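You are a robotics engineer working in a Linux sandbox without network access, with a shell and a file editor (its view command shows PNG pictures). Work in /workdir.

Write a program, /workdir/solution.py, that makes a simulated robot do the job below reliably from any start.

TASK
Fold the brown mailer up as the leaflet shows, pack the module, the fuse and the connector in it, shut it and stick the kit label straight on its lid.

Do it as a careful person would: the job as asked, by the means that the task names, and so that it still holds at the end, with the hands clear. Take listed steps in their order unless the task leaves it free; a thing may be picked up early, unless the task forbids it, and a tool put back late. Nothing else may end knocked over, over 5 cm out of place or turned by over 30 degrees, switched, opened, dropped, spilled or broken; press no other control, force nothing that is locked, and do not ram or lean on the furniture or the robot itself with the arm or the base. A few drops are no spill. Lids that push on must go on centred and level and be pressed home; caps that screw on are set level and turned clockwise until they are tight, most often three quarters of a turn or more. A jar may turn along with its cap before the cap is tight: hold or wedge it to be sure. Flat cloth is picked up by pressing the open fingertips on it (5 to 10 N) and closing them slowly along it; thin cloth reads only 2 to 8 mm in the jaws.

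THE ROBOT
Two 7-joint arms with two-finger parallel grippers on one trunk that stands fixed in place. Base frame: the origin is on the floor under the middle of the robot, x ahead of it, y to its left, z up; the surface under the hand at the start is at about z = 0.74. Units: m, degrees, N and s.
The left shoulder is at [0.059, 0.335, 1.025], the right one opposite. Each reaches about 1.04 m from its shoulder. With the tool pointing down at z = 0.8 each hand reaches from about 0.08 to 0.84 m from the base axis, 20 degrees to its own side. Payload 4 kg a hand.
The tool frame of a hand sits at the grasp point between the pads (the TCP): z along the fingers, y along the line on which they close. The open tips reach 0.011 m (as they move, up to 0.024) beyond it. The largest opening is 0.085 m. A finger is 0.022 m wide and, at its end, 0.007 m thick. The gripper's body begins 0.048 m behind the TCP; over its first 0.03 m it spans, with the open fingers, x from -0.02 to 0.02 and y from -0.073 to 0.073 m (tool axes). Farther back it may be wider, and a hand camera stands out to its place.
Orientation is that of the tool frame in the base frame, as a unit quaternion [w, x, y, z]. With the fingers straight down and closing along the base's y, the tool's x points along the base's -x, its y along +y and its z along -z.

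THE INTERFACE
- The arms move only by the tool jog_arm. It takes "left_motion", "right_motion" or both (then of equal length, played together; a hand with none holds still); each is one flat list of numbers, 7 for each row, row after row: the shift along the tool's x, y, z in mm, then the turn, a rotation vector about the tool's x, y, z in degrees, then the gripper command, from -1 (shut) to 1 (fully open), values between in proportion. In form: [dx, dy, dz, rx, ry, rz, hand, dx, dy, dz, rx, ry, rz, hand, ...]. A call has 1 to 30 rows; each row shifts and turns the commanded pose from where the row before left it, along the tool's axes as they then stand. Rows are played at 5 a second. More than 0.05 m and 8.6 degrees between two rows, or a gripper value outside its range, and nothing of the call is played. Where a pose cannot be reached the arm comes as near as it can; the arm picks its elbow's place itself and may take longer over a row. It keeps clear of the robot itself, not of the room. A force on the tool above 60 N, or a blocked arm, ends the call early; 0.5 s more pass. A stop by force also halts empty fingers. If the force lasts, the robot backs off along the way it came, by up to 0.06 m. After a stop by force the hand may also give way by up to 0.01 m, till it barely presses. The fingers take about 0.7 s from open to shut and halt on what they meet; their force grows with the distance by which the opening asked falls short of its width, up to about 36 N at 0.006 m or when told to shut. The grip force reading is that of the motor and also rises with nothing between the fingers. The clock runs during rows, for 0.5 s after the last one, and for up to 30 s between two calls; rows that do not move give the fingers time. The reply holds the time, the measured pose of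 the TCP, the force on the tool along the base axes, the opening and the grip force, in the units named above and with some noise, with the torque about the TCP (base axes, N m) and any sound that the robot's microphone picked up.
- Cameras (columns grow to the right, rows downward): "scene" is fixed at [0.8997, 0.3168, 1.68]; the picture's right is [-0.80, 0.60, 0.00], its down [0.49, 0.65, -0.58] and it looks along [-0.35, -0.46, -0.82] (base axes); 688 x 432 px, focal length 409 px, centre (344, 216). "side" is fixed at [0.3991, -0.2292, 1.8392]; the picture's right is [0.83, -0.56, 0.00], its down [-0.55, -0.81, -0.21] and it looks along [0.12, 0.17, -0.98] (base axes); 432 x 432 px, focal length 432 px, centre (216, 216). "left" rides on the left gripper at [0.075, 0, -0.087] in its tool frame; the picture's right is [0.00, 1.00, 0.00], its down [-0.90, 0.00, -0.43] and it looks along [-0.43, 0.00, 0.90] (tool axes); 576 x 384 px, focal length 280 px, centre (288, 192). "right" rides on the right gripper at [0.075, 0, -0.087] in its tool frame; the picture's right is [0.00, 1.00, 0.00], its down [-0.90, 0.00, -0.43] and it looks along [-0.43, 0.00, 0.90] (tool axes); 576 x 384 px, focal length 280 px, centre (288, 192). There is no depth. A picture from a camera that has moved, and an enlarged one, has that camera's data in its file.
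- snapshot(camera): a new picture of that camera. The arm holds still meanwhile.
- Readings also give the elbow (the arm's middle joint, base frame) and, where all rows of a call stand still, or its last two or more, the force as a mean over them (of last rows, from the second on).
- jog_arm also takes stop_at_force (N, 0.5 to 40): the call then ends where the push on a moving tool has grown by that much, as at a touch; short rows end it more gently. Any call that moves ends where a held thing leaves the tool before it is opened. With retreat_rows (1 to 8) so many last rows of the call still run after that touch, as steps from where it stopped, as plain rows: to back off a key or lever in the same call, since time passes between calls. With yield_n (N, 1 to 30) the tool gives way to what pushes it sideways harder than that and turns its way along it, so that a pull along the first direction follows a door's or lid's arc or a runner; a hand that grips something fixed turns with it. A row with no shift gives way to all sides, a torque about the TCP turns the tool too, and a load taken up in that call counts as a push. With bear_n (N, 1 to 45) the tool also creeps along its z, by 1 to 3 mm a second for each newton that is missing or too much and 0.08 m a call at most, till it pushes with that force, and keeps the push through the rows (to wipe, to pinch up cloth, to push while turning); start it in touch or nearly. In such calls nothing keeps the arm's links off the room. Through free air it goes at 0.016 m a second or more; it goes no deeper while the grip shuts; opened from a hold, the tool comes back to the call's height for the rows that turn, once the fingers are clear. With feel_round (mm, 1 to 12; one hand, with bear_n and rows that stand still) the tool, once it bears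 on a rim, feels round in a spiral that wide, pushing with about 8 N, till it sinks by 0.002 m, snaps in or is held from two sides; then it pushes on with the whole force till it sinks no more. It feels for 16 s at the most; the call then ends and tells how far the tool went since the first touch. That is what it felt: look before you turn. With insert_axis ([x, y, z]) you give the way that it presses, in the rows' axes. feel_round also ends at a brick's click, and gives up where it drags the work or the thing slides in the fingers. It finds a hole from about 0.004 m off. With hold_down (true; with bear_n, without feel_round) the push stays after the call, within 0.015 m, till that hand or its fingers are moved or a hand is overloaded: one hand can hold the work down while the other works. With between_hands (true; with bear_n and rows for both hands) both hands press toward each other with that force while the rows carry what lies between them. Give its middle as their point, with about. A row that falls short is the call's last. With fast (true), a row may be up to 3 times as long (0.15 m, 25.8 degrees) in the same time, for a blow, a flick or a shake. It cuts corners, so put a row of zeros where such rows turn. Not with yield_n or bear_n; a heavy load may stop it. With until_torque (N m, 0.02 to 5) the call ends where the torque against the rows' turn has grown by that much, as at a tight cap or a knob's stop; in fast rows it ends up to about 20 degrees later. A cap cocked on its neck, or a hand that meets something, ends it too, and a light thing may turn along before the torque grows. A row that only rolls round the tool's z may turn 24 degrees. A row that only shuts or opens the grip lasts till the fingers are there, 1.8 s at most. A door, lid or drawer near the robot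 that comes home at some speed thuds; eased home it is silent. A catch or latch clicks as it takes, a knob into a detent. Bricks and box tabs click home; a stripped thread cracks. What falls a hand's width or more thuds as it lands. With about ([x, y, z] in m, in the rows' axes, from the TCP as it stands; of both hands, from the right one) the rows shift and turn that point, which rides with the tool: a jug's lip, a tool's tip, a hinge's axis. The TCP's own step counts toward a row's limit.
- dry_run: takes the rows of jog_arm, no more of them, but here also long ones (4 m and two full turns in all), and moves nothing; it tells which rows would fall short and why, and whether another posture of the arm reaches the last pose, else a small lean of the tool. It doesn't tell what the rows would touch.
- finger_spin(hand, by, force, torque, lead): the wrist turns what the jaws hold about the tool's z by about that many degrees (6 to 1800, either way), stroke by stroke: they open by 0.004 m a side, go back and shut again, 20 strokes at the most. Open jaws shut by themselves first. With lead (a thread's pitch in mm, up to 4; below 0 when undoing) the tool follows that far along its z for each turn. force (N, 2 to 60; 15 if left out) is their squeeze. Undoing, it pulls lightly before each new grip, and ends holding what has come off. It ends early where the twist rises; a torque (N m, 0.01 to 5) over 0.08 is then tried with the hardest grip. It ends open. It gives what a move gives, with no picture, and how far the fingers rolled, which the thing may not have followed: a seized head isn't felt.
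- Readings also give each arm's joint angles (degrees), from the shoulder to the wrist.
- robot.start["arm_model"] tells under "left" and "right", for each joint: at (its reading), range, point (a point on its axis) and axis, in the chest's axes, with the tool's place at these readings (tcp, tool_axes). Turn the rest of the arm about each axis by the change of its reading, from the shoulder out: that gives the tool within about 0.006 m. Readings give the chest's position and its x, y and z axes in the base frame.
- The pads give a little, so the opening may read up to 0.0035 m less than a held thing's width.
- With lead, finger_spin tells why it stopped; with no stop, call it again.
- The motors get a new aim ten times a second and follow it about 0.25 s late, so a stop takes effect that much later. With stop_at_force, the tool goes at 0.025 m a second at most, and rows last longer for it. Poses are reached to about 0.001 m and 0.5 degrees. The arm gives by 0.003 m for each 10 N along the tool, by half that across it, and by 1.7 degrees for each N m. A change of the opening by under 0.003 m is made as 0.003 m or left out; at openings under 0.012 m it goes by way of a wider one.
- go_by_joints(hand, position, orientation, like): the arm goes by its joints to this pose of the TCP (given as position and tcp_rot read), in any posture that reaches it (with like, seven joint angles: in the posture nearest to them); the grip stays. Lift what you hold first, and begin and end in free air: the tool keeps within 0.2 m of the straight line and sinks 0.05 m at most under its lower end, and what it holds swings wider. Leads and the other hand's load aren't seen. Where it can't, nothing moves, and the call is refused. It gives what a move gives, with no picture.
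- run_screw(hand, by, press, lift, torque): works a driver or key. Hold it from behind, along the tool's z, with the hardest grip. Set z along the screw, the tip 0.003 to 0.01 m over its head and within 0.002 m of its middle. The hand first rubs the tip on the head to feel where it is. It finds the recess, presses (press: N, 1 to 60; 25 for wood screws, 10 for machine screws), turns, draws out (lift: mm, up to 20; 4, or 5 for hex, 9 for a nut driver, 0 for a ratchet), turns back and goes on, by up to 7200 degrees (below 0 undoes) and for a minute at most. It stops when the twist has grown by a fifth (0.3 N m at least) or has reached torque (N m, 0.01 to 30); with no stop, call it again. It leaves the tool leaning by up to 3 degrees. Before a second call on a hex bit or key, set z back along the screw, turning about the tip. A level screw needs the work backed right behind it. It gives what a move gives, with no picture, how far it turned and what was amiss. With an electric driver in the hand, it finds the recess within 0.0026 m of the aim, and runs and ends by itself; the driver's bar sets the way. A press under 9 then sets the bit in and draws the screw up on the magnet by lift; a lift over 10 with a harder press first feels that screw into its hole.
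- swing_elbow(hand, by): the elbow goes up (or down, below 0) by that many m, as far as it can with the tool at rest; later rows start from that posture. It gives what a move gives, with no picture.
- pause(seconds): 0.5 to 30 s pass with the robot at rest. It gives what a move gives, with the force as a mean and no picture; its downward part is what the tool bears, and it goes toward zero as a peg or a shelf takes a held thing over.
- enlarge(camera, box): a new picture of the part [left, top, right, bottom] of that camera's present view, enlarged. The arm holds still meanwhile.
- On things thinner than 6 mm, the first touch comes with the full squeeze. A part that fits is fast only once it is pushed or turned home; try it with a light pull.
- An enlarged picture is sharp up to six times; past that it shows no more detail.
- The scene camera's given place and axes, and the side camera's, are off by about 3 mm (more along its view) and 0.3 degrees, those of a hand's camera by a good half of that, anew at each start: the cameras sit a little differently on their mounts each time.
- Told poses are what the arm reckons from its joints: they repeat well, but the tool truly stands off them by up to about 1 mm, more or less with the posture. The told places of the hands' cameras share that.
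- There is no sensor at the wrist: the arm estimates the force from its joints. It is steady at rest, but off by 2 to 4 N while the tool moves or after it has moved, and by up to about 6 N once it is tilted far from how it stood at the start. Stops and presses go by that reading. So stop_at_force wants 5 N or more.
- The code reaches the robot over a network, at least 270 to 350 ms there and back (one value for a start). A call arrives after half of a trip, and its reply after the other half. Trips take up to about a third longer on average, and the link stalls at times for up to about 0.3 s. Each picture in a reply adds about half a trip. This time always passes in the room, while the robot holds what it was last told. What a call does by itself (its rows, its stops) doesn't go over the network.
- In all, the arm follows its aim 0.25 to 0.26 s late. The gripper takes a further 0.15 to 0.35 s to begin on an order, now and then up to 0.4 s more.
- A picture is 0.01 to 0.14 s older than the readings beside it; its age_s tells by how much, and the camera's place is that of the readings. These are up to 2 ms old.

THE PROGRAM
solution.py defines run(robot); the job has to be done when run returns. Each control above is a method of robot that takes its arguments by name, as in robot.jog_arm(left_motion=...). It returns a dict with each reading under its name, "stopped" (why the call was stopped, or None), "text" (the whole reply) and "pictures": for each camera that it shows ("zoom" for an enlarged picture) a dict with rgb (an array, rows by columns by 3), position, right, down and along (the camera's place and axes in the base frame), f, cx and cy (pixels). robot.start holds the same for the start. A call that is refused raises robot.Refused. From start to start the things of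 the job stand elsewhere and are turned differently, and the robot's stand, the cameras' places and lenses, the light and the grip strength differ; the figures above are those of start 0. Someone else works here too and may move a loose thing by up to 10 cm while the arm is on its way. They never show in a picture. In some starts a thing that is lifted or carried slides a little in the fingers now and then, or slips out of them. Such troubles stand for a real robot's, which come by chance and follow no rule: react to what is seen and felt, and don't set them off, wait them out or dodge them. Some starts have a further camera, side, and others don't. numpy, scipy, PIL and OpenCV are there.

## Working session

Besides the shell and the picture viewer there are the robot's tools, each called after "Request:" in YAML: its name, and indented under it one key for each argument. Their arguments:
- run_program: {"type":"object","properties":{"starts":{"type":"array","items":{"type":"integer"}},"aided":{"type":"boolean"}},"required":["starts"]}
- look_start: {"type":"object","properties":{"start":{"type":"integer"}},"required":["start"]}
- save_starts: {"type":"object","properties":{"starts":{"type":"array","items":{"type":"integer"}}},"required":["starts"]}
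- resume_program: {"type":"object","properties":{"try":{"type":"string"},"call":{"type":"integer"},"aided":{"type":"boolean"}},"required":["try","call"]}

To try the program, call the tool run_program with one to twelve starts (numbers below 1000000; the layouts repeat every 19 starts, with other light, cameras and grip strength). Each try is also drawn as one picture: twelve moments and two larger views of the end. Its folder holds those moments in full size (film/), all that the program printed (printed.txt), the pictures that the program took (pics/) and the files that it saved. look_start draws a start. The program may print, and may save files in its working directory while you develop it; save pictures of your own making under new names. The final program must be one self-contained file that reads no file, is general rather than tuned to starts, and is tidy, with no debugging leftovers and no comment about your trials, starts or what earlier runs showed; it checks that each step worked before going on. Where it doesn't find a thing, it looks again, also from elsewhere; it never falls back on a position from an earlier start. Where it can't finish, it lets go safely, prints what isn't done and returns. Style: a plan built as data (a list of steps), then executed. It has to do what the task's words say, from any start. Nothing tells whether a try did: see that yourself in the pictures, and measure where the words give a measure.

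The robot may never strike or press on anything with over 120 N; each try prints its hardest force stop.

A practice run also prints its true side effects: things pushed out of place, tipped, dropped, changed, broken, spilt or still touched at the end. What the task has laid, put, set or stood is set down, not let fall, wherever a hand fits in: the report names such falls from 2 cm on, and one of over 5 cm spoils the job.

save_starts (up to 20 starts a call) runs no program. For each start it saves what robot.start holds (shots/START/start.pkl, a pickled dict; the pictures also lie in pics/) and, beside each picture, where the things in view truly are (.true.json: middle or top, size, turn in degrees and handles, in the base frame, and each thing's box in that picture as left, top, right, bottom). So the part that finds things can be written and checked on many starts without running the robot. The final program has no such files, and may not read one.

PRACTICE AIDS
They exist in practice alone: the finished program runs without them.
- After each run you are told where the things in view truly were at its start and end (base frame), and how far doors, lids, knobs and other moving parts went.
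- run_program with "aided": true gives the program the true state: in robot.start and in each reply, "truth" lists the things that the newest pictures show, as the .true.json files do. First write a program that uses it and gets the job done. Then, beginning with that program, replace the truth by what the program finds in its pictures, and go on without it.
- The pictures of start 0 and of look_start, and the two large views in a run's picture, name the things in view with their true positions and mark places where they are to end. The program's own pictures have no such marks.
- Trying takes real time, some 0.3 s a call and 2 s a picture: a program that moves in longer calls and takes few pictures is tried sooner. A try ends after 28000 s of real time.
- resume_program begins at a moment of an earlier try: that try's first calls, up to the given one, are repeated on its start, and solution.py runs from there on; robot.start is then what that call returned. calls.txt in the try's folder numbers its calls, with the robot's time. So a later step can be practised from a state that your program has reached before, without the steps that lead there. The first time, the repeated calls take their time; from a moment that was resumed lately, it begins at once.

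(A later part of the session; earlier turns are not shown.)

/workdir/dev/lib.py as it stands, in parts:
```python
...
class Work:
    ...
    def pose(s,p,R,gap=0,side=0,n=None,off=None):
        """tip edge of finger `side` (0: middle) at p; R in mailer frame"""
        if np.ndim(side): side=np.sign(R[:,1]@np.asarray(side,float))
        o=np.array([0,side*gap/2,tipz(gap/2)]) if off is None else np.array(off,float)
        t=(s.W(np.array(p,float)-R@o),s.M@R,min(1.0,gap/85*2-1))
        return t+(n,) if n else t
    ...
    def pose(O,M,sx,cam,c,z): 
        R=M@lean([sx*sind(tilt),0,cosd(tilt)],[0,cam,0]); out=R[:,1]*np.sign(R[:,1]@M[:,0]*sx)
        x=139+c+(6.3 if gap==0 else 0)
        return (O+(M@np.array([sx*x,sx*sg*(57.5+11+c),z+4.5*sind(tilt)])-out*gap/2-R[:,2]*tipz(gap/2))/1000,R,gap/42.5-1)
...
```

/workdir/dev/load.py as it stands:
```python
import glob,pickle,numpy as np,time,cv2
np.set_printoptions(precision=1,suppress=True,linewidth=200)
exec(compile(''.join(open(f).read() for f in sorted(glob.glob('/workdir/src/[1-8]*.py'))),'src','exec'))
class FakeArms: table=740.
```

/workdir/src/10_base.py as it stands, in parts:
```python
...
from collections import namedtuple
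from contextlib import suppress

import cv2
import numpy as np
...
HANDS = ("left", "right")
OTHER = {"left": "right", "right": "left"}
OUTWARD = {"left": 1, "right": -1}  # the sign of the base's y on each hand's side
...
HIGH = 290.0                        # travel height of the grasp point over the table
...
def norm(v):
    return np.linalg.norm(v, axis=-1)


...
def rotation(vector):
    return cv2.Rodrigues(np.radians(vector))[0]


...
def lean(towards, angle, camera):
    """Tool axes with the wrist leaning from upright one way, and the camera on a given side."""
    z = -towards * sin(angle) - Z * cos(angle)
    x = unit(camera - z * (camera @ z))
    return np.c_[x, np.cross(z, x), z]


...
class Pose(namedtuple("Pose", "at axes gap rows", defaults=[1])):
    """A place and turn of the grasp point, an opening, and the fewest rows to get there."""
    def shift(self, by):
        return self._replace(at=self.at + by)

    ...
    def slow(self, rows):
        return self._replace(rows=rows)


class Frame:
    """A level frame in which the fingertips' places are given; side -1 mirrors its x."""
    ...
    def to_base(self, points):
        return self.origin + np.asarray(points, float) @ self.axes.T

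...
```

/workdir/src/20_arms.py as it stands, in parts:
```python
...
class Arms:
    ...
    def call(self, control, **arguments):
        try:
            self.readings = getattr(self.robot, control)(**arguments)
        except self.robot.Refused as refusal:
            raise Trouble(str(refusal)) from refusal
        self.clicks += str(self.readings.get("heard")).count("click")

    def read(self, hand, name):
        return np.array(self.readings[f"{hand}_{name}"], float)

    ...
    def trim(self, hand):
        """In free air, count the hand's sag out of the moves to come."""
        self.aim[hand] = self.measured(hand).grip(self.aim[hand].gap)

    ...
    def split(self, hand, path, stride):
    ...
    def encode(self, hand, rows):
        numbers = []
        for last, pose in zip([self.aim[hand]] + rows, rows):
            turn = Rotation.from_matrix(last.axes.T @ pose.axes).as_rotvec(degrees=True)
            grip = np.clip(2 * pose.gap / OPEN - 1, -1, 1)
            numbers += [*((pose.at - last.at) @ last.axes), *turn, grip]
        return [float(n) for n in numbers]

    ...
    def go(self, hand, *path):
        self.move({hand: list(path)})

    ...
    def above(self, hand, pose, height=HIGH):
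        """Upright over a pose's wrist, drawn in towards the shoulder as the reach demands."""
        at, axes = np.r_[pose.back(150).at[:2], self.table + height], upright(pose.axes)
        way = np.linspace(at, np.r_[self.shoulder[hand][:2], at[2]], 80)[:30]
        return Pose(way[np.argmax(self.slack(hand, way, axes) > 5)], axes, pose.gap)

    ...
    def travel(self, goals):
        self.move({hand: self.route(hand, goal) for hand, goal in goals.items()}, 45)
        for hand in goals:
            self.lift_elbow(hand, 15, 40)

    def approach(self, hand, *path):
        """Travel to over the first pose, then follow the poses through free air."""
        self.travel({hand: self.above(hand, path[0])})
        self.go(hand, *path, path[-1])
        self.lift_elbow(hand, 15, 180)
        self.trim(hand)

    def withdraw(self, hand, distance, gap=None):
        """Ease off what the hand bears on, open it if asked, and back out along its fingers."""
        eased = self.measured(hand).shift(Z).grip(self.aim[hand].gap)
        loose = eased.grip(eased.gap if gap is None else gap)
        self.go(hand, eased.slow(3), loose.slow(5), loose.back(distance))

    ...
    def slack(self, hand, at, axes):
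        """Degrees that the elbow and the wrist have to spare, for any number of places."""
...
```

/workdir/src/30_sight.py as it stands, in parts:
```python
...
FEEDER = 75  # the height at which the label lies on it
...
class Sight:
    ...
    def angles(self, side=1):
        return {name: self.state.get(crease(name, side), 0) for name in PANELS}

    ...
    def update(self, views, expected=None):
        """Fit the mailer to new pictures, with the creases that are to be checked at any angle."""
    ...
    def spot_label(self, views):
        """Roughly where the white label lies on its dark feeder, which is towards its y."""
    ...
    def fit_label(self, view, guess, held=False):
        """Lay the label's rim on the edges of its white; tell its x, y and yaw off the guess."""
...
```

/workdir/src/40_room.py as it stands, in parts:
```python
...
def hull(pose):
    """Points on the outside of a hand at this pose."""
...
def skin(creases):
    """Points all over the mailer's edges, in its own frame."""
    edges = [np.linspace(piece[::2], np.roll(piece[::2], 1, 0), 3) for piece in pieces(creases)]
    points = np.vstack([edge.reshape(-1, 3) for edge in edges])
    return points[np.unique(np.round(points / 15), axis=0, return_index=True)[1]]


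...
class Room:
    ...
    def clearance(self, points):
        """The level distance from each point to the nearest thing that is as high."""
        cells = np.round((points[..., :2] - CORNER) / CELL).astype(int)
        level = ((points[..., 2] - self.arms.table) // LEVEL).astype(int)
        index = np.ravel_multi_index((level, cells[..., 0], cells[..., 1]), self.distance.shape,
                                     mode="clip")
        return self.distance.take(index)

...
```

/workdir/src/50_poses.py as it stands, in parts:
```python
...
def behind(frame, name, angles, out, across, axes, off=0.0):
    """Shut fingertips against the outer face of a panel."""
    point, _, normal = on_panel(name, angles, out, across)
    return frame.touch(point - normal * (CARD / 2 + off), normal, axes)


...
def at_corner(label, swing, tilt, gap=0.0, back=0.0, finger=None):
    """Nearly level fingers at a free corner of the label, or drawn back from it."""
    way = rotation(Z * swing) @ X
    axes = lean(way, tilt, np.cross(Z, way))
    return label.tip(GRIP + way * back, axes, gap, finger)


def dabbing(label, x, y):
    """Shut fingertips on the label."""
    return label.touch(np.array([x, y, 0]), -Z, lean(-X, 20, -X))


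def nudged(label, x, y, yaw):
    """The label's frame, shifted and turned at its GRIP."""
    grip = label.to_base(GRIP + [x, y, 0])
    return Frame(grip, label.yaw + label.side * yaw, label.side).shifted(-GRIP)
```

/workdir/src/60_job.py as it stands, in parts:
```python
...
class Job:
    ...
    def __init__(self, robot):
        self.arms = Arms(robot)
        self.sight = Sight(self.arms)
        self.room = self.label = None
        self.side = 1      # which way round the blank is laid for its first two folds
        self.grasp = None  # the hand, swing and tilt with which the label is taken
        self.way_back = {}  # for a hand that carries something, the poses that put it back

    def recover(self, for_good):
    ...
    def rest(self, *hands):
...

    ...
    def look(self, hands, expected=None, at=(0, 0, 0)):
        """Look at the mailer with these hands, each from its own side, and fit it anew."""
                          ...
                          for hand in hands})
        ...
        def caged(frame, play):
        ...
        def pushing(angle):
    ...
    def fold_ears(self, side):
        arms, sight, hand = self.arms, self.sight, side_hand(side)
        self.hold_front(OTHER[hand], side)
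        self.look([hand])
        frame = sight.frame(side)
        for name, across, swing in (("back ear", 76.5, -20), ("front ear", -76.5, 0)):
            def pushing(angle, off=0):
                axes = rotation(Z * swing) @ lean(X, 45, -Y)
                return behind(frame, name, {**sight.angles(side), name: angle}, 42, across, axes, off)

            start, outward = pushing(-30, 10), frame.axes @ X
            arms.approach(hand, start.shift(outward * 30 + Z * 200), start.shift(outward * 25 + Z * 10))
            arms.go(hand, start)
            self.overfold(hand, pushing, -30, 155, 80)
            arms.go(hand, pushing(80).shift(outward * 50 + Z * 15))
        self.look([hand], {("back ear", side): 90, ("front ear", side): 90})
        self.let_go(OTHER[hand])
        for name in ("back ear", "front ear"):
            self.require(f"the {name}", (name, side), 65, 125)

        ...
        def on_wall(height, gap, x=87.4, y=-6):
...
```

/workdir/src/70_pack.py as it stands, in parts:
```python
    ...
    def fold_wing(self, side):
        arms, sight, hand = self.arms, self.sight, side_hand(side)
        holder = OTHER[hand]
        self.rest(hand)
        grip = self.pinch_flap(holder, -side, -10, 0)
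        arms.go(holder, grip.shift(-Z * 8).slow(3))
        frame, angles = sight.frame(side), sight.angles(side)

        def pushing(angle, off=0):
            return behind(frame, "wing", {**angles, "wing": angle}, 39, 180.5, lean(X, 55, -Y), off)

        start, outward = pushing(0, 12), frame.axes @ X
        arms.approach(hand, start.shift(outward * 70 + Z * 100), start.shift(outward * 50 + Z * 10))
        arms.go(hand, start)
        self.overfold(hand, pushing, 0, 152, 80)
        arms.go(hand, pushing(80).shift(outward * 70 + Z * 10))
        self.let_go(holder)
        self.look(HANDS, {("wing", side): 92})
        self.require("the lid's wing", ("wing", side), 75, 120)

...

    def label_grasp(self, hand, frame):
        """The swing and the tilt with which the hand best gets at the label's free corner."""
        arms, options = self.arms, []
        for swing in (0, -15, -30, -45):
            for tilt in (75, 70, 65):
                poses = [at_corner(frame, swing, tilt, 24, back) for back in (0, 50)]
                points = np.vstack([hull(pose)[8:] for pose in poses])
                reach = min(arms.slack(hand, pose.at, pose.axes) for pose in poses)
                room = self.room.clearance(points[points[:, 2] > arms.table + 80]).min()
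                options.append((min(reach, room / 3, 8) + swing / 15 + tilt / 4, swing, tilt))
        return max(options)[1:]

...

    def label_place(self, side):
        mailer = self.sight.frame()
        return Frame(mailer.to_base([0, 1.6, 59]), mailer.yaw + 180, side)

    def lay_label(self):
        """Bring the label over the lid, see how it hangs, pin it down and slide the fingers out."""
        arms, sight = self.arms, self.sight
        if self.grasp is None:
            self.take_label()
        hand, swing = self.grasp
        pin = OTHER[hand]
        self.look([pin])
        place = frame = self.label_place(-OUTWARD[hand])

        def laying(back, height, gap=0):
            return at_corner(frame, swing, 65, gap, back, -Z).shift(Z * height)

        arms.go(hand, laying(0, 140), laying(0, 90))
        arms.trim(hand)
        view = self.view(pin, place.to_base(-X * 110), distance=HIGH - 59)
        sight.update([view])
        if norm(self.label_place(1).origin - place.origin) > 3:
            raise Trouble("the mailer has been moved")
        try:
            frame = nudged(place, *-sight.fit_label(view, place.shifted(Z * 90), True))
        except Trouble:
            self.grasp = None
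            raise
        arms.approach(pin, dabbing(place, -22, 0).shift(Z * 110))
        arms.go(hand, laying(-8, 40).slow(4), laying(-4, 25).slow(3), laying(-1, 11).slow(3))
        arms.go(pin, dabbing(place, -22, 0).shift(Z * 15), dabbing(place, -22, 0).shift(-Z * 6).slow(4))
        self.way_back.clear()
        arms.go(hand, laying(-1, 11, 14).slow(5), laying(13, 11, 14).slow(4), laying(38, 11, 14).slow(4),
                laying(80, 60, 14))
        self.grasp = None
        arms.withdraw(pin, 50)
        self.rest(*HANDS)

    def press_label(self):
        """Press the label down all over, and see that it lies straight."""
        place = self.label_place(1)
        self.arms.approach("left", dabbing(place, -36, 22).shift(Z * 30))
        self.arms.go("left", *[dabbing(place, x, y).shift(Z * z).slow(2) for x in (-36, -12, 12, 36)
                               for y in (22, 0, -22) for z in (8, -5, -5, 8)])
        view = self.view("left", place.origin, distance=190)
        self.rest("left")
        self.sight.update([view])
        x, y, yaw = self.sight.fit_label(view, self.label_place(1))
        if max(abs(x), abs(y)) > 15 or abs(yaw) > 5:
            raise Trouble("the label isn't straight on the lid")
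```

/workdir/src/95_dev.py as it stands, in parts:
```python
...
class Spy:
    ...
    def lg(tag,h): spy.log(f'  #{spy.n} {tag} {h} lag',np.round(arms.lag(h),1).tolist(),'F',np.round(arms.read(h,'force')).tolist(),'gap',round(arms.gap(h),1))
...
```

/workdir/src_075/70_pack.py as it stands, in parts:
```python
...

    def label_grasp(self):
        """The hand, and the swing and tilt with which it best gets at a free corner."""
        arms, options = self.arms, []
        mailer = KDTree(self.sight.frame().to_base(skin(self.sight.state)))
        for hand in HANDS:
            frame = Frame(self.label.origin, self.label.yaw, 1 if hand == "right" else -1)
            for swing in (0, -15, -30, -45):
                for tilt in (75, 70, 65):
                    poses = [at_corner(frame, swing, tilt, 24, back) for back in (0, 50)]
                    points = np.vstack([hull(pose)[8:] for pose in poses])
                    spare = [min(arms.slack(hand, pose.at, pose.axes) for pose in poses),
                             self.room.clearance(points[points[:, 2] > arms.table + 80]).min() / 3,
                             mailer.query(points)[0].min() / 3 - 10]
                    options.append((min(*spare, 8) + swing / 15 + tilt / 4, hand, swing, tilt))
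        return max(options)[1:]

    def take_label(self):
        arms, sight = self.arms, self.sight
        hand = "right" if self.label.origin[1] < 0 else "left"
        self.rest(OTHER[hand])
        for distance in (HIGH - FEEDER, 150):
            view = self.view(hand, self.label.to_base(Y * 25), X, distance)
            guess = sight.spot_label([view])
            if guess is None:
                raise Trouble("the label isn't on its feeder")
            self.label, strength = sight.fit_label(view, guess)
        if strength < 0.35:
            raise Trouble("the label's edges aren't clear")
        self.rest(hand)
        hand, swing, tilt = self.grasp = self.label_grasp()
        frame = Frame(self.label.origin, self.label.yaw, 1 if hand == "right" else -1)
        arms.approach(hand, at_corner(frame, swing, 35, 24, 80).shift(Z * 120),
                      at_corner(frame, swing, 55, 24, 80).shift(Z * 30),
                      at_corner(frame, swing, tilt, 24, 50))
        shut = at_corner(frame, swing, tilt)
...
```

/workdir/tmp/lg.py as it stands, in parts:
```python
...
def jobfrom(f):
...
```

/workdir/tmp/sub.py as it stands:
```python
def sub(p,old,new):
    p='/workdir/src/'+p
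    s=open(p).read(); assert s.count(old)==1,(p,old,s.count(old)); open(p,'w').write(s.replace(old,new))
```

```bash
cd /workdir && cat runs/084_start16/log.txt | cut -c1-200
```

```text
== 18 shut the lid #457 t=1259 [19, 30, 142] [21, -26, 141]
  #460 lr (422,44,101) err 1.3 0.2 -0.5 mis 0 T42/44 L50/47
  #463 r (424,44,101) err 2.8 0.4 -0.7 mis 0 L50/47
  #469 l (422,44,102) err 1.2 -0.1 0.1 mis 0 L50/47
  #479 l (420,45,102) err -0.6 -0.1 0.3 mis 0 T33/34 L-4/-5
  #488 STOP stopped in row 6 (right hand): the held thing left the tool; the commanded pose is now the measured one
  #493 lr (423,46,102) err 1.6 0.7 -0.0 mis 0 T90/88 L90/92
== 19 lay the label on the lid #493 t=1355 [14, 32, 144] [16, -27, 143]
  #496 label fit [-2.1, -4.3, -2.4]
  #498 label fit [-2.0, -4.3, -2.6]
  #500 right hand  row 6 (row 6: joint 4 at its end (1 is at the shoulder); short by 0.011 m and 2.0 degrees) elbows [0.0871, 0.339, 1.4449] [0.0521, -0.3329, 1.446] at [0.3805, 0.3793, 1.0302] [0.213
  #501 right hand  row 1 (row 1: joint 4 at its end (1 is at the shoulder); short by 0.017 m and 3.0 degrees) elbows [0.0871, 0.339, 1.4449] [0.053, -0.331, 1.4461] at [0.3805, 0.3793, 1.0302] [0.213,
  #502 right hand  row 1 (row 1: joint 4 at its end (1 is at the shoulder); short by 0.017 m and 4.0 degrees) elbows [0.0871, 0.339, 1.4449] [0.053, -0.331, 1.4461] at [0.3805, 0.3793, 1.0302] [0.213,
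  #503 right hand  row 1 (row 1: joint 4 at its end (1 is at the shoulder); short by 0.017 m and 4.0 degrees) elbows [0.0871, 0.339, 1.4449] [0.053, -0.331, 1.4461] at [0.3805, 0.3793, 1.0302] [0.213,
  #504 right hand  row 1 (row 1: joint 4 at its end (1 is at the shoulder); short by 0.017 m and 4.0 degrees) elbows [0.0871, 0.339, 1.4449] [0.053, -0.331, 1.4461] at [0.3805, 0.3793, 1.0302] [0.213,
  #505 right hand  row 1 (row 1: joint 4 at its end (1 is at the shoulder); short by 0.017 m and 4.0 degrees) elbows [0.0871, 0.339, 1.4449] [0.053, -0.331, 1.4461] at [0.3805, 0.3793, 1.0302] [0.213,
  #505 TROUBLE the right hand can't reach its pose ['lay_label', 'take_label', 'approach', 'go', 'move']
  #509 swing right [10, -27, 144]
  #509 right hand  row 1 elbows [0.086, 0.339, 1.445] [0.1031, -0.2731, 1.44] at [0.3789, 0.3798, 1.0302] [0.3801, -0.3798, 1.0301]
  #512 label fit [-3.5, 0.1, -2.4]
  #514 label fit [-1.3, -4.1, -2.4]
  #516 swing right [-13, -34, 140]
  #516 right hand  row 1 elbows [0.086, 0.339, 1.445] [-0.126, -0.3391, 1.4021] at [0.3789, 0.3798, 1.0302] [0.176, -0.3984, 1.0303]
  #517 right hand  row 6 (row 6: joint 4 at its end (1 is at the shoulder); short by 0.005 m and 1.0 degrees) elbows [0.086, 0.339, 1.445] [-0.1161, -0.484, 1.3749] at [0.3789, 0.3797, 1.0302] [0.2144
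  #518 swing right [-2, -39, 143]
  #518 right hand  row 1 elbows [0.086, 0.339, 1.445] [-0.022, -0.3939, 1.4329] at [0.3789, 0.3798, 1.0302] [0.2141, -0.3226, 0.9355]
  #519 right hand  row 1 (row 1: joint 4 at its end (1 is at the shoulder); short by 0.027 m and 5.0 degrees) elbows [0.086, 0.339, 1.445] [-0.0781, -0.4491, 1.4041] at [0.3789, 0.3797, 1.0301] [0.214
  #520 swing right [-3, -41, 143]
  #520 right hand  row 1 elbows [0.086, 0.339, 1.445] [-0.0261, -0.4061, 1.4299] at [0.3789, 0.3799, 1.0302] [0.2142, -0.3239, 0.9338]
  #521 right hand  row 1 (row 1: joint 4 at its end (1 is at the shoulder); short by 0.025 m and 5.0 degrees) elbows [0.086, 0.339, 1.445] [-0.07, -0.4441, 1.409] at [0.3789, 0.3798, 1.0301] [0.2143, 
  #522 swing right [-1, -40, 143]
  #522 right hand  row 1 elbows [0.086, 0.339, 1.445] [-0.0121, -0.3999, 1.4341] at [0.3789, 0.3798, 1.0302] [0.2144, -0.3243, 0.9332]
  #523 right hand  row 1 (row 1: joint 4 at its end (1 is at the shoulder); short by 0.025 m and 5.0 degrees) elbows [0.086, 0.339, 1.445] [-0.0121, -0.3999, 1.4341] at [0.3789, 0.3798, 1.0301] [0.214
  #524 right hand  row 1 (row 1: joint 4 at its end (1 is at the shoulder); short by 0.024 m and 5.0 degrees) elbows [0.086, 0.339, 1.445] [-0.033, -0.4161, 1.426] at [0.3787, 0.3796, 1.0303] [0.2143,
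  #525 right hand  row 1 (row 1: joint 4 at its end (1 is at the shoulder); short by 0.024 m and 5.0 degrees) elbows [0.086, 0.339, 1.445] [-0.051, -0.4331, 1.4177] at [0.3789, 0.3797, 1.0301] [0.215,
  #525 TROUBLE the right hand can't reach its pose ['lay_label', 'take_label', 'approach', 'go', 'move']
  #531 label fit [-3.2, 0.2, -2.5]
  #533 label fit [-3.2, 0.2, -2.5]
  #535 swing right [-13, -34, 140]
  #535 right hand  row 1 elbows [0.086, 0.339, 1.445] [-0.127, -0.3409, 1.402] at [0.3789, 0.3798, 1.0302] [0.1748, -0.3981, 1.0298]
  #536 right hand  row 6 (row 6: joint 4 at its end (1 is at the shoulder); short by 0.006 m and 1.0 degrees) elbows [0.086, 0.339, 1.445] [-0.1379, -0.5207, 1.344] at [0.3789, 0.3799, 1.0301] [0.2134
  #537 swing right [0, -37, 144]
  #537 right hand  row 1 elbows [0.086, 0.339, 1.445] [-0.0021, -0.3749, 1.4389] at [0.3789, 0.3798, 1.0301] [0.2132, -0.3222, 0.9369]
  #538 right hand  row 1 (row 1: joint 4 at its end (1 is at the shoulder); short by 0.014 m and 3.0 degrees) elbows [0.086, 0.339, 1.445] [-0.0588, -0.4228, 1.418] at [0.3789, 0.3797, 1.0301] [0.2134
  #539 right hand  row 1 (row 1: joint 4 at its end (1 is at the shoulder); short by 0.027 m and 5.0 degrees) elbows [0.086, 0.339, 1.445] [-0.084, -0.4539, 1.4] at [0.3789, 0.3798, 1.0301] [0.2132, -
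  #540 swing right [-3, -41, 143]
  #540 right hand  row 1 elbows [0.086, 0.339, 1.445] [-0.0299, -0.409, 1.4279] at [0.3789, 0.3798, 1.0302] [0.2133, -0.3237, 0.9335]
  #541 right hand  row 1 (row 1: joint 4 at its end (1 is at the shoulder); short by 0.025 m and 5.0 degrees) elbows [0.086, 0.339, 1.445] [-0.0731, -0.4439, 1.4079] at [0.3789, 0.3797, 1.0301] [0.213
  #542 swing right [-2, -40, 143]
  #542 right hand  row 1 elbows [0.086, 0.339, 1.445] [-0.0159, -0.4012, 1.4332] at [0.3787, 0.3797, 1.0301] [0.2139, -0.3243, 0.9333]
  #543 right hand  row 1 (row 1: joint 4 at its end (1 is at the shoulder); short by 0.025 m and 5.0 degrees) elbows [0.086, 0.339, 1.445] [-0.074, -0.4509, 1.405] at [0.3789, 0.3797, 1.0301] [0.2138,
  #544 swing right [-2, -41, 143]
  #544 right hand  row 1 elbows [0.086, 0.339, 1.445] [-0.0191, -0.407, 1.4311] at [0.3789, 0.3798, 1.0302] [0.2138, -0.3244, 0.9318]
  #545 right hand  row 1 (row 1: joint 4 at its end (1 is at the shoulder); short by 0.025 m and 5.0 degrees) elbows [0.086, 0.339, 1.445] [-0.0191, -0.408, 1.4309] at [0.3789, 0.3798, 1.0301] [0.2138
  #545 TROUBLE the right hand can't reach its pose ['lay_label', 'take_label', 'approach', 'go', 'move']
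```

```bash
cd /workdir && cat > tmp/lg2.py <<'E'
exec(open('tmp/lg.py').read().split("if __name__")[0])
for f in sorted(glob.glob('/workdir/runs/07[79]_start*/state19.pkl')):
    job=jobfrom(f); self=job; arms=job.arms; hand='right'
    if 'start16' in f: self.label=Frame([286,-227,815],-117)
    frame=Frame(self.label.origin,self.label.yaw,1); swing,tilt=self.label_grasp(hand,frame)
    shut=at_corner(frame,swing,tilt); place=self.label_place(1)
    ahead=X*max(0,420-frame.origin[0])
    p1=[at_corner(frame,swing,35,24,80).shift(Z*120+ahead),at_corner(frame,swing,tilt,24,80).shift(Z*90+ahead),at_corner(frame,swing,tilt,24,80).shift(Z*30),at_corner(frame,swing,tilt,24,50),shut]
    p2=[shut.shift(Z*120),shut.shift(Z*120+ahead),at_corner(place,swing,65).shift(Z*140),at_corner(place,swing,65).shift(Z*10),at_corner(place,swing,65,14,80).shift(Z*60)]
    arms.aim[hand]=arms.above(hand,p1[0]); out=[]
    for p in p1+p2:
        rows=arms.split(hand,[p],30); arms.aim[hand]=p
        pts=np.vstack([hull(r)[8:] for r in rows])
        out.append((int(min(arms.slack(hand,r.at,r.axes) for r in rows)),int(min(99,job.room.clearance(pts[pts[:,2]>820]).min()))))
    print(f.split('/')[3][4:],swing,tilt,' '.join(f'{a}/{b}' for a,b in out))
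E
python3 tmp/lg2.py
```

```text
start1 0 75 36/99 16/99 18/20 27/35 35/65 33/95 29/99 27/99 26/99 26/99
start10 0 75 40/99 34/99 35/99 38/99 45/99 46/99 46/99 21/99 20/99 21/99
start11 0 75 38/99 39/99 42/92 46/82 39/96 36/99 36/99 27/99 42/99 41/99
start16 0 75 12/99 7/99 5/99 3/99 -2/99 -9/99 -7/99 4/99 35/99 36/99
start17 0 75 34/99 34/99 41/99 40/99 34/99 31/99 31/99 21/99 37/99 38/99
start18 -30 75 23/99 36/99 35/20 36/35 39/65 43/95 45/99 8/99 7/99 0/99
start2 0 75 44/99 44/99 47/99 47/99 44/99 41/99 41/99 24/99 26/99 27/99
start3 0 75 44/99 46/99 48/99 51/99 46/99 42/99 42/99 27/99 36/99 36/99
start4 0 75 36/99 36/99 42/99 41/99 36/99 33/99 33/99 15/99 17/99 13/99
start7 0 75 36/99 21/99 22/90 25/99 33/99 34/99 34/99 25/99 25/99 22/99
start8 -15 75 24/99 -1/99 0/-5 3/15 13/50 15/80 15/99 3/99 1/99 -1/99
start9 0 65 12/99 -20/99 -13/99 5/70 13/90 7/99 -1/99 4/99 27/99 28/99
start13 -15 75 36/99 37/99 44/35 42/36 37/55 33/80 33/99 16/99 23/99 19/99
start14 0 75 36/99 37/99 45/65 43/58 37/71 34/93 34/99 24/99 36/99 35/99
start15 0 65 30/99 13/99 15/99 20/85 28/99 25/99 25/99 15/99 14/99 13/99
start19 0 75 43/99 43/99 50/99 49/99 44/99 40/99 40/99 26/99 34/99 34/99
start24 0 75 24/99 22/99 26/98 26/99 22/99 18/99 18/99 7/99 15/99 14/99
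start25 -15 75 32/99 13/99 14/20 17/35 25/70 27/99 27/99 3/99 2/99 -2/99
start31 0 75 15/99 -25/99 -17/50 5/60 13/85 9/99 -4/99 3/99 29/99 30/99
start9 0 65 12/99 -20/99 -13/99 5/65 13/85 7/99 -1/99 4/99 27/99 28/99
```

```bash
cd /workdir && python3 - <<'E'
exec(open('/workdir/tmp/sub.py').read())
p='src/70_pack.py'; s=open(p).read()
a=s.index('    def label_grasp(self'); b=s.index('    def label_place(self')
s=s[:a]+'''    def label_grasp(self):
        """The hand, and the swing and tilt with which it best gets at a free corner."""
        arms, options = self.arms, []
        mailer = KDTree(self.sight.frame().to_base(skin(self.sight.state)))
        for hand, swing, tilt in product(HANDS, (0, -15, -30, -45), (75, 70, 65)):
            poses = sum(peeling(self.label, hand, swing, tilt), [])
            points = np.vstack([hull(pose)[8:] for pose in poses])
            reach = min(arms.slack(hand, pose.at, pose.axes) for pose in poses)
            room = min(self.room.clearance(points[points[:, 2] > arms.table + 80]).min(),
                       mailer.query(points)[0].min() - 30, norm(points[:, :2]).min() - 180)
            crossing = OUTWARD[hand] * self.label.origin[1] < 0
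            score = min(reach, room / 3, 8) + swing / 15 + tilt / 4 - 7 * crossing
            options.append((score, hand, swing, tilt))
        return max(options)[1:]

    def take_label(self):
        """Pinch the label at a corner that stands out from the feeder, and peel it off."""
        arms, sight = self.arms, self.sight
        hand = "right" if self.label.origin[1] < 0 else "left"
        self.rest(OTHER[hand])
        for distance in (HIGH - FEEDER, 150):
            view = self.view(hand, self.label.to_base(Y * 25), X, distance)
            guess = sight.spot_label([view]) or self.label
            self.label = nudged(guess, *sight.fit_label(view, guess))
        self.rest(hand)
        hand, swing, tilt = self.label_grasp()
        way_in, (loose, shut), way_up = peeling(self.label, hand, swing, tilt)
        arms.approach(hand, *way_in)
        arms.go(hand, loose.slow(4), shut.slow(6))
        self.way_back[hand] = [way_up[-1], shut.slow(8), loose.slow(5)]
        arms.go(hand, *way_up)
        self.grasp = hand, swing

'''+s[b:]
open(p,'w').write(s)
sub('50_poses.py','''def dabbing(label''','''def peeling(label, hand, swing, tilt):
    """A hand's poses on the way in to the label, round its corner, and on the way up with it."""
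    frame = Frame(label.origin, label.yaw, -OUTWARD[hand])
    way_in = [at_corner(frame, swing, angle, 24, back).shift(Z * up)
              for angle, back, up in ((35, 80, 120), (55, 80, 30), (tilt, 50, 0))]
    shut = at_corner(frame, swing, tilt)
    way_up = [shut.shift(frame.axes @ [0, -back, up]).slow(4)
              for back, up in ((2, 5), (5, 15), (10, 60), (10, 120))]
    return way_in, [at_corner(frame, swing, tilt, 24), shut], way_up


def dabbing(label''')
sub('10_base.py','from contextlib import suppress\n','from contextlib import suppress\nfrom itertools import product\n')
sub('70_pack.py','''        self.look([pin])
        place = frame''','''        place = frame''')
sub('70_pack.py','''        arms.go(hand, laying(0, 140), laying(0, 90))
        arms.trim(hand)
        view = self.view(pin, place.to_base(-X * 110), distance=HIGH - 59)
        sight.update([view])
        if norm(self.label_place(1).origin - place.origin) > 3:
''','''        arms.go(hand, laying(0, 140), laying(0, 90))
        arms.trim(hand)
        view = self.view(pin, place.to_base(-X * 110), distance=HIGH - 59)
        sight.update([view])
        if norm(self.label_place(1).origin - place.origin) > 5:
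''')
E
cat > tmp/lg2.py <<'E'
exec(open('tmp/lg.py').read().split("if __name__")[0])
for f in sorted(glob.glob('/workdir/runs/07[79]_start*/state19.pkl')):
    job=jobfrom(f); self=job; arms=job.arms
    if '9_start16' in f: self.label=Frame([286,-227,815],-117)
    hand,swing,tilt=self.label_grasp(); place=self.label_place(-OUTWARD[hand])
    p1=sum(peeling(self.label,hand,swing,tilt),[]); p1=p1[:4]+p1[-1:]
    p2=[at_corner(place,swing,65).shift(Z*140),at_corner(place,swing,65).shift(Z*10),at_corner(place,swing,65,14,80).shift(Z*60)]
    arms.aim[hand]=arms.above(hand,p1[0]); out=[]
    for p in p1+p2:
        rows=arms.split(hand,[p],30); arms.aim[hand]=p
        pts=np.vstack([hull(r)[8:] for r in rows])
        out.append((int(min(arms.slack(hand,r.at,r.axes) for r in rows)),int(min(99,job.room.clearance(pts[pts[:,2]>820]).min()))))
    print(f.split('/')[3][4:],hand,swing,tilt,' '.join(f'{a}/{b}' for a,b in out))
E
python3 tmp/lg2.py
```

```text
start1 right 0 75 39/99 38/99 30/40 35/65 32/95 23/99 26/99 26/99
start10 right 0 75 40/99 47/99 41/99 45/99 47/99 21/99 20/99 21/99
start11 right 0 75 38/99 37/99 41/82 39/96 34/99 26/99 42/99 41/99
start16 left -15 75 27/99 9/99 8/99 14/99 10/99 7/99 15/99 12/99
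start17 right 0 75 34/99 33/99 35/99 34/99 29/99 20/99 37/99 38/99
start18 right -30 75 23/99 41/99 36/45 39/65 43/95 8/99 7/99 0/99
start2 right 0 75 44/99 42/99 44/99 44/99 39/99 24/99 26/99 27/99
start3 right 0 75 44/99 44/99 47/99 46/99 41/99 27/99 36/99 36/99
start4 right 0 75 36/99 34/99 37/99 36/99 31/99 14/99 17/99 13/99
start7 right 0 75 36/99 35/99 28/99 33/99 35/99 25/99 25/99 22/99
start8 right -15 75 24/99 17/99 7/25 13/50 16/80 3/99 1/99 -1/99
start9 right 0 65 21/99 11/99 8/70 13/90 7/99 11/99 27/99 28/99
start13 right -15 75 36/99 35/99 38/36 37/55 32/80 15/99 23/99 19/99
start14 right 0 75 36/99 35/99 39/58 37/71 32/96 23/99 36/99 35/99
start15 right 0 65 30/99 24/99 23/85 28/99 25/99 15/99 14/99 13/99
start19 right 0 75 43/99 42/99 45/99 43/99 38/99 25/99 34/99 34/99
start24 right 0 75 24/99 19/99 21/99 22/99 16/99 7/99 15/99 14/99
start25 right -15 75 32/99 28/99 20/45 25/70 27/99 3/99 2/99 -2/99
start31 right 0 75 27/99 19/99 8/70 13/85 8/99 13/99 29/99 30/99
start9 right 0 65 21/99 11/99 8/65 13/85 7/99 11/99 27/99 28/99
```

```bash
cd /workdir && python3 - <<'E'
exec(open('/workdir/tmp/sub.py').read())
sub('70_pack.py','''        arms, sight = self.arms, self.sight
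        if self.grasp is None:
            self.take_label()
''','''        arms, sight = self.arms, self.sight
        if self.pinned:
            return
        if self.grasp is None:
            self.take_label()
''')
p='src/70_pack.py'; s=open(p).read()
a=s.index('        arms.approach(pin, dabbing'); b=s.index('    def press_label')
s=s[:a]+'''        pinning = dabbing(place, -22, 0)
        arms.approach(pin, pinning.shift(Z * 110))
        arms.go(hand, laying(-8, 40).slow(4), laying(-4, 25).slow(3), laying(-1, 11).slow(3))
        arms.go(pin, pinning.shift(Z * 15), pinning.shift(-Z * 6).slow(4))
        self.way_back, self.grasp, self.pinned = {}, None, True
        arms.go(hand, laying(-1, 11, 14).slow(5), laying(13, 11, 14).slow(4),
                laying(38, 11, 14).slow(4), laying(60, 45, 14))
        arms.withdraw(pin, 50)
        self.rest(*HANDS)

'''+s[b:]
open(p,'w').write(s)
sub('60_job.py','''        self.side = 1      # which way round the blank is laid for its first two folds
        self.grasp = None  # the hand, swing and tilt with which the label is taken
        self.way_back = {}  # for''','''        self.side = 1        # which way round the blank is laid for its first two folds
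        self.grasp = None    # the hand that holds the label, and its swing
        self.pinned = False  # whether the label already sticks to the lid
        self.way_back = {}   # for''')
E
awk 'length>100{print FILENAME":"FNR": "$0}' src/[1-9]0*.py src/15*.py
```

```text
src/20_arms.py:54:             rows += [Pose(last.at + (pose.at - last.at) * k, last.axes @ rotation(turn * k), pose.gap)
src/20_arms.py:74:             self.call("jog_arm", **{f"{hand}_motion": self.encode(hand, r) for hand, r in batch.items()})
src/40_room.py:85:         offsets = np.meshgrid(np.arange(-240, 241, 10), np.arange(-300, 301, 10), [0], indexing="ij")
src/40_room.py:120:         slack = np.minimum(*(self.arms.slack(hand, places + Z * z, lean(X, 0, X)) for z in (30, HIGH)))
src/60_job.py:142:         arms.travel({hand: arms.above(hand, pose, 230) for hand, pose in caged(frames[0], 6).items()})
src/60_job.py:312:                 return behind(frame, name, {**sight.angles(side), name: angle}, 42, across, axes, off)
src/60_job.py:315:             arms.approach(hand, start.shift(outward * 30 + Z * 200), start.shift(outward * 25 + Z * 10))
src/60_job.py:349:                 (88, 6, 6, 33, 12), (90, 45, 10, 33, 12), (90, 80, 12, 33, 12), (90, 100, 12, 33, 12)]
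src/60_job.py:374:         keys = [(90, 58, 15, 30, 40), (90, 90, 20, 32, 30), (90, 95, 45, 44, 12), (90, 92, 62, 48, 3),
src/60_job.py:383:             arms.go(hand, on_wall(7, 26).slow(4), *[on_wall(z, 0) for z in (7, 8, 9, 10, 11, 12, 12)])
src/60_job.py:391:             arms.go(hand, *[on_wall(z, 0, 85.5, y).slow(rows) for z, rows in ((66, 1), (48, 8), (66, 3))])
```

```bash
cd /workdir && python3 - <<'E'
exec(open('/workdir/tmp/sub.py').read())
sub('20_arms.py','''            rows += [Pose(last.at + (pose.at - last.at) * k, last.axes @ rotation(turn * k), pose.gap)
                     for k in np.arange(1, count + 1) / count]
''','''            rows += [Pose(last.at + (pose.at - last.at) * k, last.axes @ rotation(turn * k),
                          pose.gap) for k in np.arange(1, count + 1) / count]
''')
sub('20_arms.py','''            self.call("jog_arm", **{f"{hand}_motion": self.encode(hand, r) for hand, r in batch.items()})
''','''            self.call("jog_arm", **{f"{hand}_motion": self.encode(hand, r)
                                    for hand, r in batch.items()})
''')
sub('40_room.py','''        offsets = np.meshgrid(np.arange(-240, 241, 10), np.arange(-300, 301, 10), [0], indexing="ij")
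        centres = start.origin + np.concatenate(offsets, -1)
''','''        centres = start.origin + np.concatenate(np.mgrid[-240:241:10, -300:301:10, 0:1], -1)
''')
sub('40_room.py','''        slack = np.minimum(*(self.arms.slack(hand, places + Z * z, lean(X, 0, X)) for z in (30, HIGH)))
''','''        slack = np.minimum(*(self.arms.slack(hand, places + Z * z, lean(X, 0, X))
                             for z in (30, HIGH)))
''')
sub('60_job.py','''        arms.travel({hand: arms.above(hand, pose, 230) for hand, pose in caged(frames[0], 6).items()})
''','''        arms.travel({hand: arms.above(hand, caged(frames[0], 6)[hand], 230) for hand in HANDS})
''')
sub('60_job.py','''                return behind(frame, name, {**sight.angles(side), name: angle}, 42, across, axes, off)

            start, outward = pushing(-30, 10), frame.axes @ X
            arms.approach(hand, start.shift(outward * 30 + Z * 200), start.shift(outward * 25 + Z * 10))
''','''                return behind(frame, name, {**angles, name: angle}, 42, across, axes, off)

            start, outward = pushing(-30, 10), frame.axes @ X
            arms.approach(hand, start.shift(outward * 30 + Z * 200),
                          start.shift(outward * 25 + Z * 10))
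''')
sub('60_job.py','''        frame = sight.frame(side)
        for name, across, swing''','''        frame, angles = sight.frame(side), sight.angles(side)
        for name, across, swing''')
sub('60_job.py','''                (88, 6, 6, 33, 12), (90, 45, 10, 33, 12), (90, 80, 12, 33, 12), (90, 100, 12, 33, 12)]
''','''                (88, 6, 6, 33, 12), (90, 45, 10, 33, 12), (90, 80, 12, 33, 12),
                (90, 100, 12, 33, 12)]
''')
sub('60_job.py','''        keys = [(90, 58, 15, 30, 40), (90, 90, 20, 32, 30), (90, 95, 45, 44, 12), (90, 92, 62, 48, 3),
                (90, 85, 80, 47, 0)]
''','''        keys = [(90, 58, 15, 30, 40), (90, 90, 20, 32, 30), (90, 95, 45, 44, 12),
                (90, 92, 62, 48, 3), (90, 85, 80, 47, 0)]
''')
sub('60_job.py','''            arms.go(hand, on_wall(7, 26).slow(4), *[on_wall(z, 0) for z in (7, 8, 9, 10, 11, 12, 12)])
''','''            arms.go(hand, on_wall(7, 26).slow(4),
                    *[on_wall(z, 0) for z in (7, 8, 9, 10, 11, 12, 12)])
''')
sub('60_job.py','''            arms.go(hand, *[on_wall(z, 0, 85.5, y).slow(rows) for z, rows in ((66, 1), (48, 8), (66, 3))])
''','''            over, home = on_wall(66, 0, 85.5, y), on_wall(48, 0, 85.5, y)
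            arms.go(hand, over, home.slow(8), over.slow(3))
''')
import numpy as np
a=np.concatenate(np.mgrid[-240:241:10, -300:301:10, 0:1], -1); b=np.concatenate(np.meshgrid(np.arange(-240, 241, 10), np.arange(-300, 301, 10), [0], indexing="ij"),-1); print((a==b).all(),a.shape)
E
./build.sh 20 3
```

```text
True (49, 61, 3)
```

Request:
run_program:
  starts: [28,34,35,41,27,37,20,21,23,26,29,30]
  aided: true

```text
start 28: the program ran to its end; ended at 1230 s after 464 calls; force stops 0; side effects: none; picture: runs/085_start28/film.png
truly, at the start (base frame, m): brown mailer middle [0.461, -0.042, 0.741], turned 141.0 degrees; module middle [0.5, 0.317, 0.749], turned -69.0 degrees; brown mailer inside top [0.459, -0.046, 0.743], turned 141.0 degrees; fuse middle [0.397, 0.313, 0.75], turned -158.0 degrees; connector middle [0.555, 0.177, 0.751], turned -126.0 degrees; kit label middle [0.325, -0.42, 0.815], turned -55.0 degrees; brown mailer back wall middle [0.407, -0.109, 0.741], turned to -0.0 degrees (shut 90.0, open 0.0); brown mailer left back ear middle [0.495, -0.179, 0.741], turned to 0.0 degrees (shut 90.0, open 0.0); brown mailer lid middle [0.354, -0.173, 0.741], turned to -0.0 degrees (shut 90.0, open 0.0); brown mailer left lid wing middle [0.431, -0.238, 0.741], turned to 0.0 degrees (shut 90.0, open 0.0); brown mailer left outer wall middle [0.554, -0.119, 0.741], turned to -0.0 degrees (shut 90.0, open 0.0); brown mailer right front ear middle [0.428, 0.094, 0.741], turned to -0.0 degrees (shut 90.0, open 0.0); brown mailer left wall top middle [0.579, -0.139, 0.741], turned to 0.0 degrees (shut 90.0, open 0.0); brown mailer right back ear middle [0.321, -0.036, 0.741], turned to 0.0 degrees (shut 90.0, open 0.0); brown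 mailer left inner wall middle [0.603, -0.159, 0.741], turned to 0.0 degrees (shut 90.0, open 0.0); brown mailer front wall middle [0.515, 0.023, 0.741], turned to 0.0 degrees (shut 90.0, open 0.0)
truly, at the end (base frame, m): brown mailer middle [0.474, -0.021, 0.741], turned 91.0 degrees; module middle [0.471, -0.024, 0.752], turned 1.0 degrees; brown mailer inside top [0.47, -0.022, 0.743], turned 91.0 degrees; fuse middle [0.473, -0.077, 0.753], turned -179.0 degrees; connector middle [0.472, 0.031, 0.754], turned -180.0 degrees; kit label middle [0.471, -0.018, 0.799], turned -87.0 degrees; label feeder middle [0.364, -0.393, 0.777], turned -55.0 degrees; brown mailer left wall top middle [0.477, -0.109, 0.799], turned to 92.3 degrees (shut 90.0, open 0.0); brown mailer left back ear middle [0.446, -0.11, 0.769], turned to 89.5 degrees (shut 90.0, open 0.0); brown mailer left outer wall middle [0.477, -0.112, 0.771], turned to 89.5 degrees (shut 90.0, open 0.0); brown mailer left inner wall middle [0.476, -0.105, 0.771], turned to 87.0 degrees (shut 90.0, open 0.0); brown mailer left lid wing middle [0.476, -0.1, 0.776], turned to 92.4 degrees (shut 90.0, open 0.0); brown mailer left front ear middle [0.508, -0.108, 0.77], turned to 89.5 degrees (shut 90.0, open 0.0); brown mailer right wall top middle [0.472, 0.066, 0.799], turned to 92.5 degrees (shut 90.0, open 0.0); brown mailer right back ear middle [0.441, 0.065, 0.769], turned to 89.5 degrees (shut 90.0, open 0.0); brown mailer right outer wall middle [0.472, 0.07, 0.771], turned to 89.5 degrees (shut 90.0, open 0.0)
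truly, parts that move: brown mailer back wall turns from 90 (shut) to 0 (open) degrees: -0 at the start, -0 to 149.1 on the way, 91.2 at the end; brown mailer left back ear turns from 90 (shut) to 0 (open) degrees: 0 at the start, -37.5 to 159.3 on the way, 89.5 at the end; brown mailer lid turns from 90 (shut) to 0 (open) degrees: -0 at the start, -20.7 to 91.4 on the way, 91.2 at the end; brown mailer left lid wing turns from 90 (shut) to 0 (open) degrees: 0 at the start, -1.4 to 155.8 on the way, 92.4 at the end; brown mailer left outer wall turns from 90 (shut) to 0 (open) degrees: -0 at the start, -0 to 90.5 on the way, 89.5 at the end; brown mailer right front ear turns from 90 (shut) to 0 (open) degrees: -0 at the start, -59.3 to 155.7 on the way, 89.5 at the end; brown mailer left wall top turns from 90 (shut) to 0 (open) degrees: 0 at the start, 0 to 98.7 on the way, 92.3 at the end; brown mailer right back ear turns from 90 (shut) to 0 (open) degrees: 0 at the start, -37.5 to 155 on the way, 89.5 at the end

start 34: the program ran to its end; ended at 1308 s after 484 calls; force stops 0; side effects: none; picture: runs/085_start34/film.png
truly, at the start (base frame, m): brown mailer middle [0.462, -0.095, 0.741], turned 67.0 degrees; module middle [0.409, 0.411, 0.749], turned 168.0 degrees; brown mailer inside top [0.458, -0.094, 0.743], turned 67.0 degrees; fuse middle [0.362, 0.254, 0.75], turned -119.0 degrees; connector middle [0.475, 0.177, 0.751], turned 127.0 degrees; kit label middle [0.437, -0.381, 0.815], turned -82.0 degrees; brown mailer right inner wall middle [0.534, 0.074, 0.741], turned to 0.0 degrees (shut 90.0, open 0.0); brown mailer left outer wall middle [0.415, -0.206, 0.741], turned to -0.0 degrees (shut 90.0, open 0.0); brown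 mailer right wall top middle [0.522, 0.045, 0.741], turned to 0.0 degrees (shut 90.0, open 0.0); brown mailer left wall top middle [0.402, -0.235, 0.741], turned to 0.0 degrees (shut 90.0, open 0.0); brown mailer back wall middle [0.383, -0.062, 0.741], turned to -0.0 degrees (shut 90.0, open 0.0); brown mailer left back ear middle [0.34, -0.166, 0.741], turned to 0.0 degrees (shut 90.0, open 0.0); brown mailer right back ear middle [0.429, 0.041, 0.741], turned to 0.0 degrees (shut 90.0, open 0.0); brown mailer front wall middle [0.54, -0.129, 0.741], turned to 0.0 degrees (shut 90.0, open 0.0); brown mailer left front ear middle [0.495, -0.232, 0.741], turned to -0.0 degrees (shut 90.0, open 0.0); brown mailer right lid wing middle [0.345, 0.064, 0.741], turned to 0.0 degrees (shut 90.0, open 0.0)
truly, at the end (base frame, m): brown mailer middle [0.437, 0.039, 0.741], turned 91.0 degrees; module middle [0.437, 0.037, 0.752], turned -179.0 degrees; fuse middle [0.435, -0.014, 0.753], turned -177.0 degrees; connector middle [0.434, 0.092, 0.754], turned -180.0 degrees; kit label middle [0.434, 0.038, 0.799], turned -87.0 degrees; label feeder middle [0.484, -0.374, 0.777], turned -82.0 degrees; brown mailer right wall top middle [0.435, 0.126, 0.799], turned to 93.2 degrees (shut 90.0, open 0.0); brown mailer right outer wall middle [0.435, 0.13, 0.771], turned to 89.5 degrees (shut 90.0, open 0.0); brown mailer right lid wing middle [0.435, 0.118, 0.776], turned to 91.1 degrees (shut 90.0, open 0.0); brown mailer right inner wall middle [0.435, 0.123, 0.771], turned to 86.1 degrees (shut 90.0, open 0.0); brown mailer right front ear middle [0.467, 0.127, 0.769], turned to 89.5 degrees (shut 90.0, open 0.0); brown mailer left wall top middle [0.44, -0.049, 0.799],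 turned to 93.5 degrees (shut 90.0, open 0.0); brown mailer lid middle [0.437, 0.039, 0.797], turned to 91.2 degrees (shut 90.0, open 0.0); brown mailer left outer wall middle [0.44, -0.052, 0.771], turned to 89.5 degrees (shut 90.0, open 0.0); brown mailer left back ear middle [0.409, -0.05, 0.769], turned to 89.5 degrees (shut 90.0, open 0.0); green plug middle [0.306, -0.688, 0.746], turned -90.0 degrees
truly, parts that move: brown mailer right inner wall turns from 90 (shut) to 0 (open) degrees: 0 at the start, 0 to 99.4 on the way, 86.1 at the end; brown mailer left outer wall turns from 90 (shut) to 0 (open) degrees: -0 at the start, -0 to 90.5 on the way, 89.5 at the end; brown mailer right wall top turns from 90 (shut) to 0 (open) degrees: 0 at the start, 0 to 98.3 on the way, 93.2 at the end; brown mailer left wall top turns from 90 (shut) to 0 (open) degrees: 0 at the start, 0 to 98.8 on the way, 93.5 at the end; brown mailer back wall turns from 90 (shut) to 0 (open) degrees: -0 at the start, -0 to 149.1 on the way, 91.2 at the end; brown mailer left back ear turns from 90 (shut) to 0 (open) degrees: 0 at the start, -37.4 to 157.5 on the way, 89.5 at the end; brown mailer right back ear turns from 90 (shut) to 0 (open) degrees: 0 at the start, -37.4 to 152.3 on the way, 89.5 at the end; brown mailer front wall turns from 90 (shut) to 0 (open) degrees: 0 at the start, 0 to 156.3 on the way, 89.2 at the end

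start 35: the program ran to its end; ended at 1334 s after 487 calls; force stops 0; side effects: none; picture: runs/085_start35/film.png
truly, at the start (base frame, m): brown mailer middle [0.354, 0.113, 0.741], turned -107.0 degrees; module middle [0.381, 0.503, 0.749], turned 46.0 degrees; brown mailer inside top [0.358, 0.112, 0.743], turned -107.0 degrees; fuse middle [0.305, 0.359, 0.75], turned 29.0 degrees; connector middle [0.51, 0.33, 0.751], turned 156.0 degrees; kit label middle [0.28, -0.229, 0.815], turned -113.0 degrees; brown mailer right back ear middle [0.401, -0.019, 0.741], turned to 0.0 degrees (shut 90.0, open 0.0); brown mailer right outer wall middle [0.318, -0.001, 0.741], turned to -0.0 degrees (shut 90.0, open 0.0); brown mailer right wall top middle [0.308, -0.032, 0.741], turned to 0.0 degrees (shut 90.0, open 0.0); brown mailer back wall middle [0.436, 0.088, 0.741], turned to -0.0 degrees (shut 90.0, open 0.0); brown mailer right inner wall middle [0.299, -0.062, 0.741], turned to 0.0 degrees (shut 90.0, open 0.0); brown mailer right lid wing middle [0.486, -0.034, 0.741], turned to 0.0 degrees (shut 90.0, open 0.0); brown mailer right front ear middle [0.24, 0.032, 0.741], turned to -0.0 degrees (shut 90.0, open 0.0); brown mailer lid middle [0.516, 0.063, 0.741], turned to -0.0 degrees (shut 90.0, open 0.0); brown mailer front wall middle [0.273, 0.139, 0.741], turned to 0.0 degrees (shut 90.0, open 0.0); brown mailer left back ear middle [0.468, 0.195, 0.741], turned to 0.0 degrees (shut 90.0, open 0.0)
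truly, at the end (base frame, m): brown mailer middle [0.471, 0.037, 0.741], turned 90.0 degrees; module middle [0.471, 0.035, 0.752], turned 0.0 degrees; brown mailer inside top [0.467, 0.037, 0.743], turned 90.0 degrees; fuse middle [0.469, -0.017, 0.753], turned 1.0 degrees; connector middle [0.468, 0.09, 0.754], turned 179.0 degrees; kit label middle [0.47, 0.04, 0.799], turned -89.0 degrees; label feeder middle [0.324, -0.248, 0.777], turned -113.0 degrees; brown mailer right wall top middle [0.47, 0.125, 0.799], turned to 93.2 degrees (shut 90.0, open 0.0); green plug middle [0.306, -0.588, 0.746], turned -90.0 degrees; brown mailer right back ear middle [0.439, 0.125, 0.769], turned to 89.5 degrees (shut 90.0, open 0.0); brown mailer right outer wall middle [0.47, 0.128, 0.771], turned to 89.5 degrees (shut 90.0, open 0.0); green lead middle [0.449, -0.61, 0.743]; brown mailer right lid wing middle [0.47, 0.116, 0.776], turned to 90.6 degrees (shut 90.0, open 0.0); brown mailer right inner wall middle [0.47, 0.121, 0.771], turned to 86.1 degrees (shut 90.0, open 0.0); green plug middle [0.306, -0.632, 0.746], turned -90.0 degrees; brown mailer right front ear middle [0.55, 0.135, 0.769], turned to -67.7 degrees (shut 90.0, open 0.0)
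truly, parts that move: brown mailer right back ear turns from 90 (shut) to 0 (open) degrees: 0 at the start, -38.4 to 156.1 on the way, 89.5 at the end; brown mailer right outer wall turns from 90 (shut) to 0 (open) degrees: -0 at the start, -0 to 89.9 on the way, 89.5 at the end; brown mailer right wall top turns from 90 (shut) to 0 (open) degrees: 0 at the start, 0 to 98.2 on the way, 93.2 at the end; brown mailer back wall turns from 90 (shut) to 0 (open) degrees: -0 at the start, -0 to 149.3 on the way, 91.2 at the end; brown mailer right inner wall turns from 90 (shut) to 0 (open) degrees: 0 at the start, 0 to 109.8 on the way, 86.1 at the end; brown mailer right lid wing turns from 90 (shut) to 0 (open) degrees: 0 at the start, -6.1 to 152.4 on the way, 90.6 at the end; brown mailer right front ear turns from 90 (shut) to 0 (open) degrees: -0 at the start, -73.5 to -0 on the way, -67.7 at the end; brown mailer lid turns from 90 (shut) to 0 (open) degrees: -0 at the start, -21.3 to 91.4 on the way, 91.2 at the end

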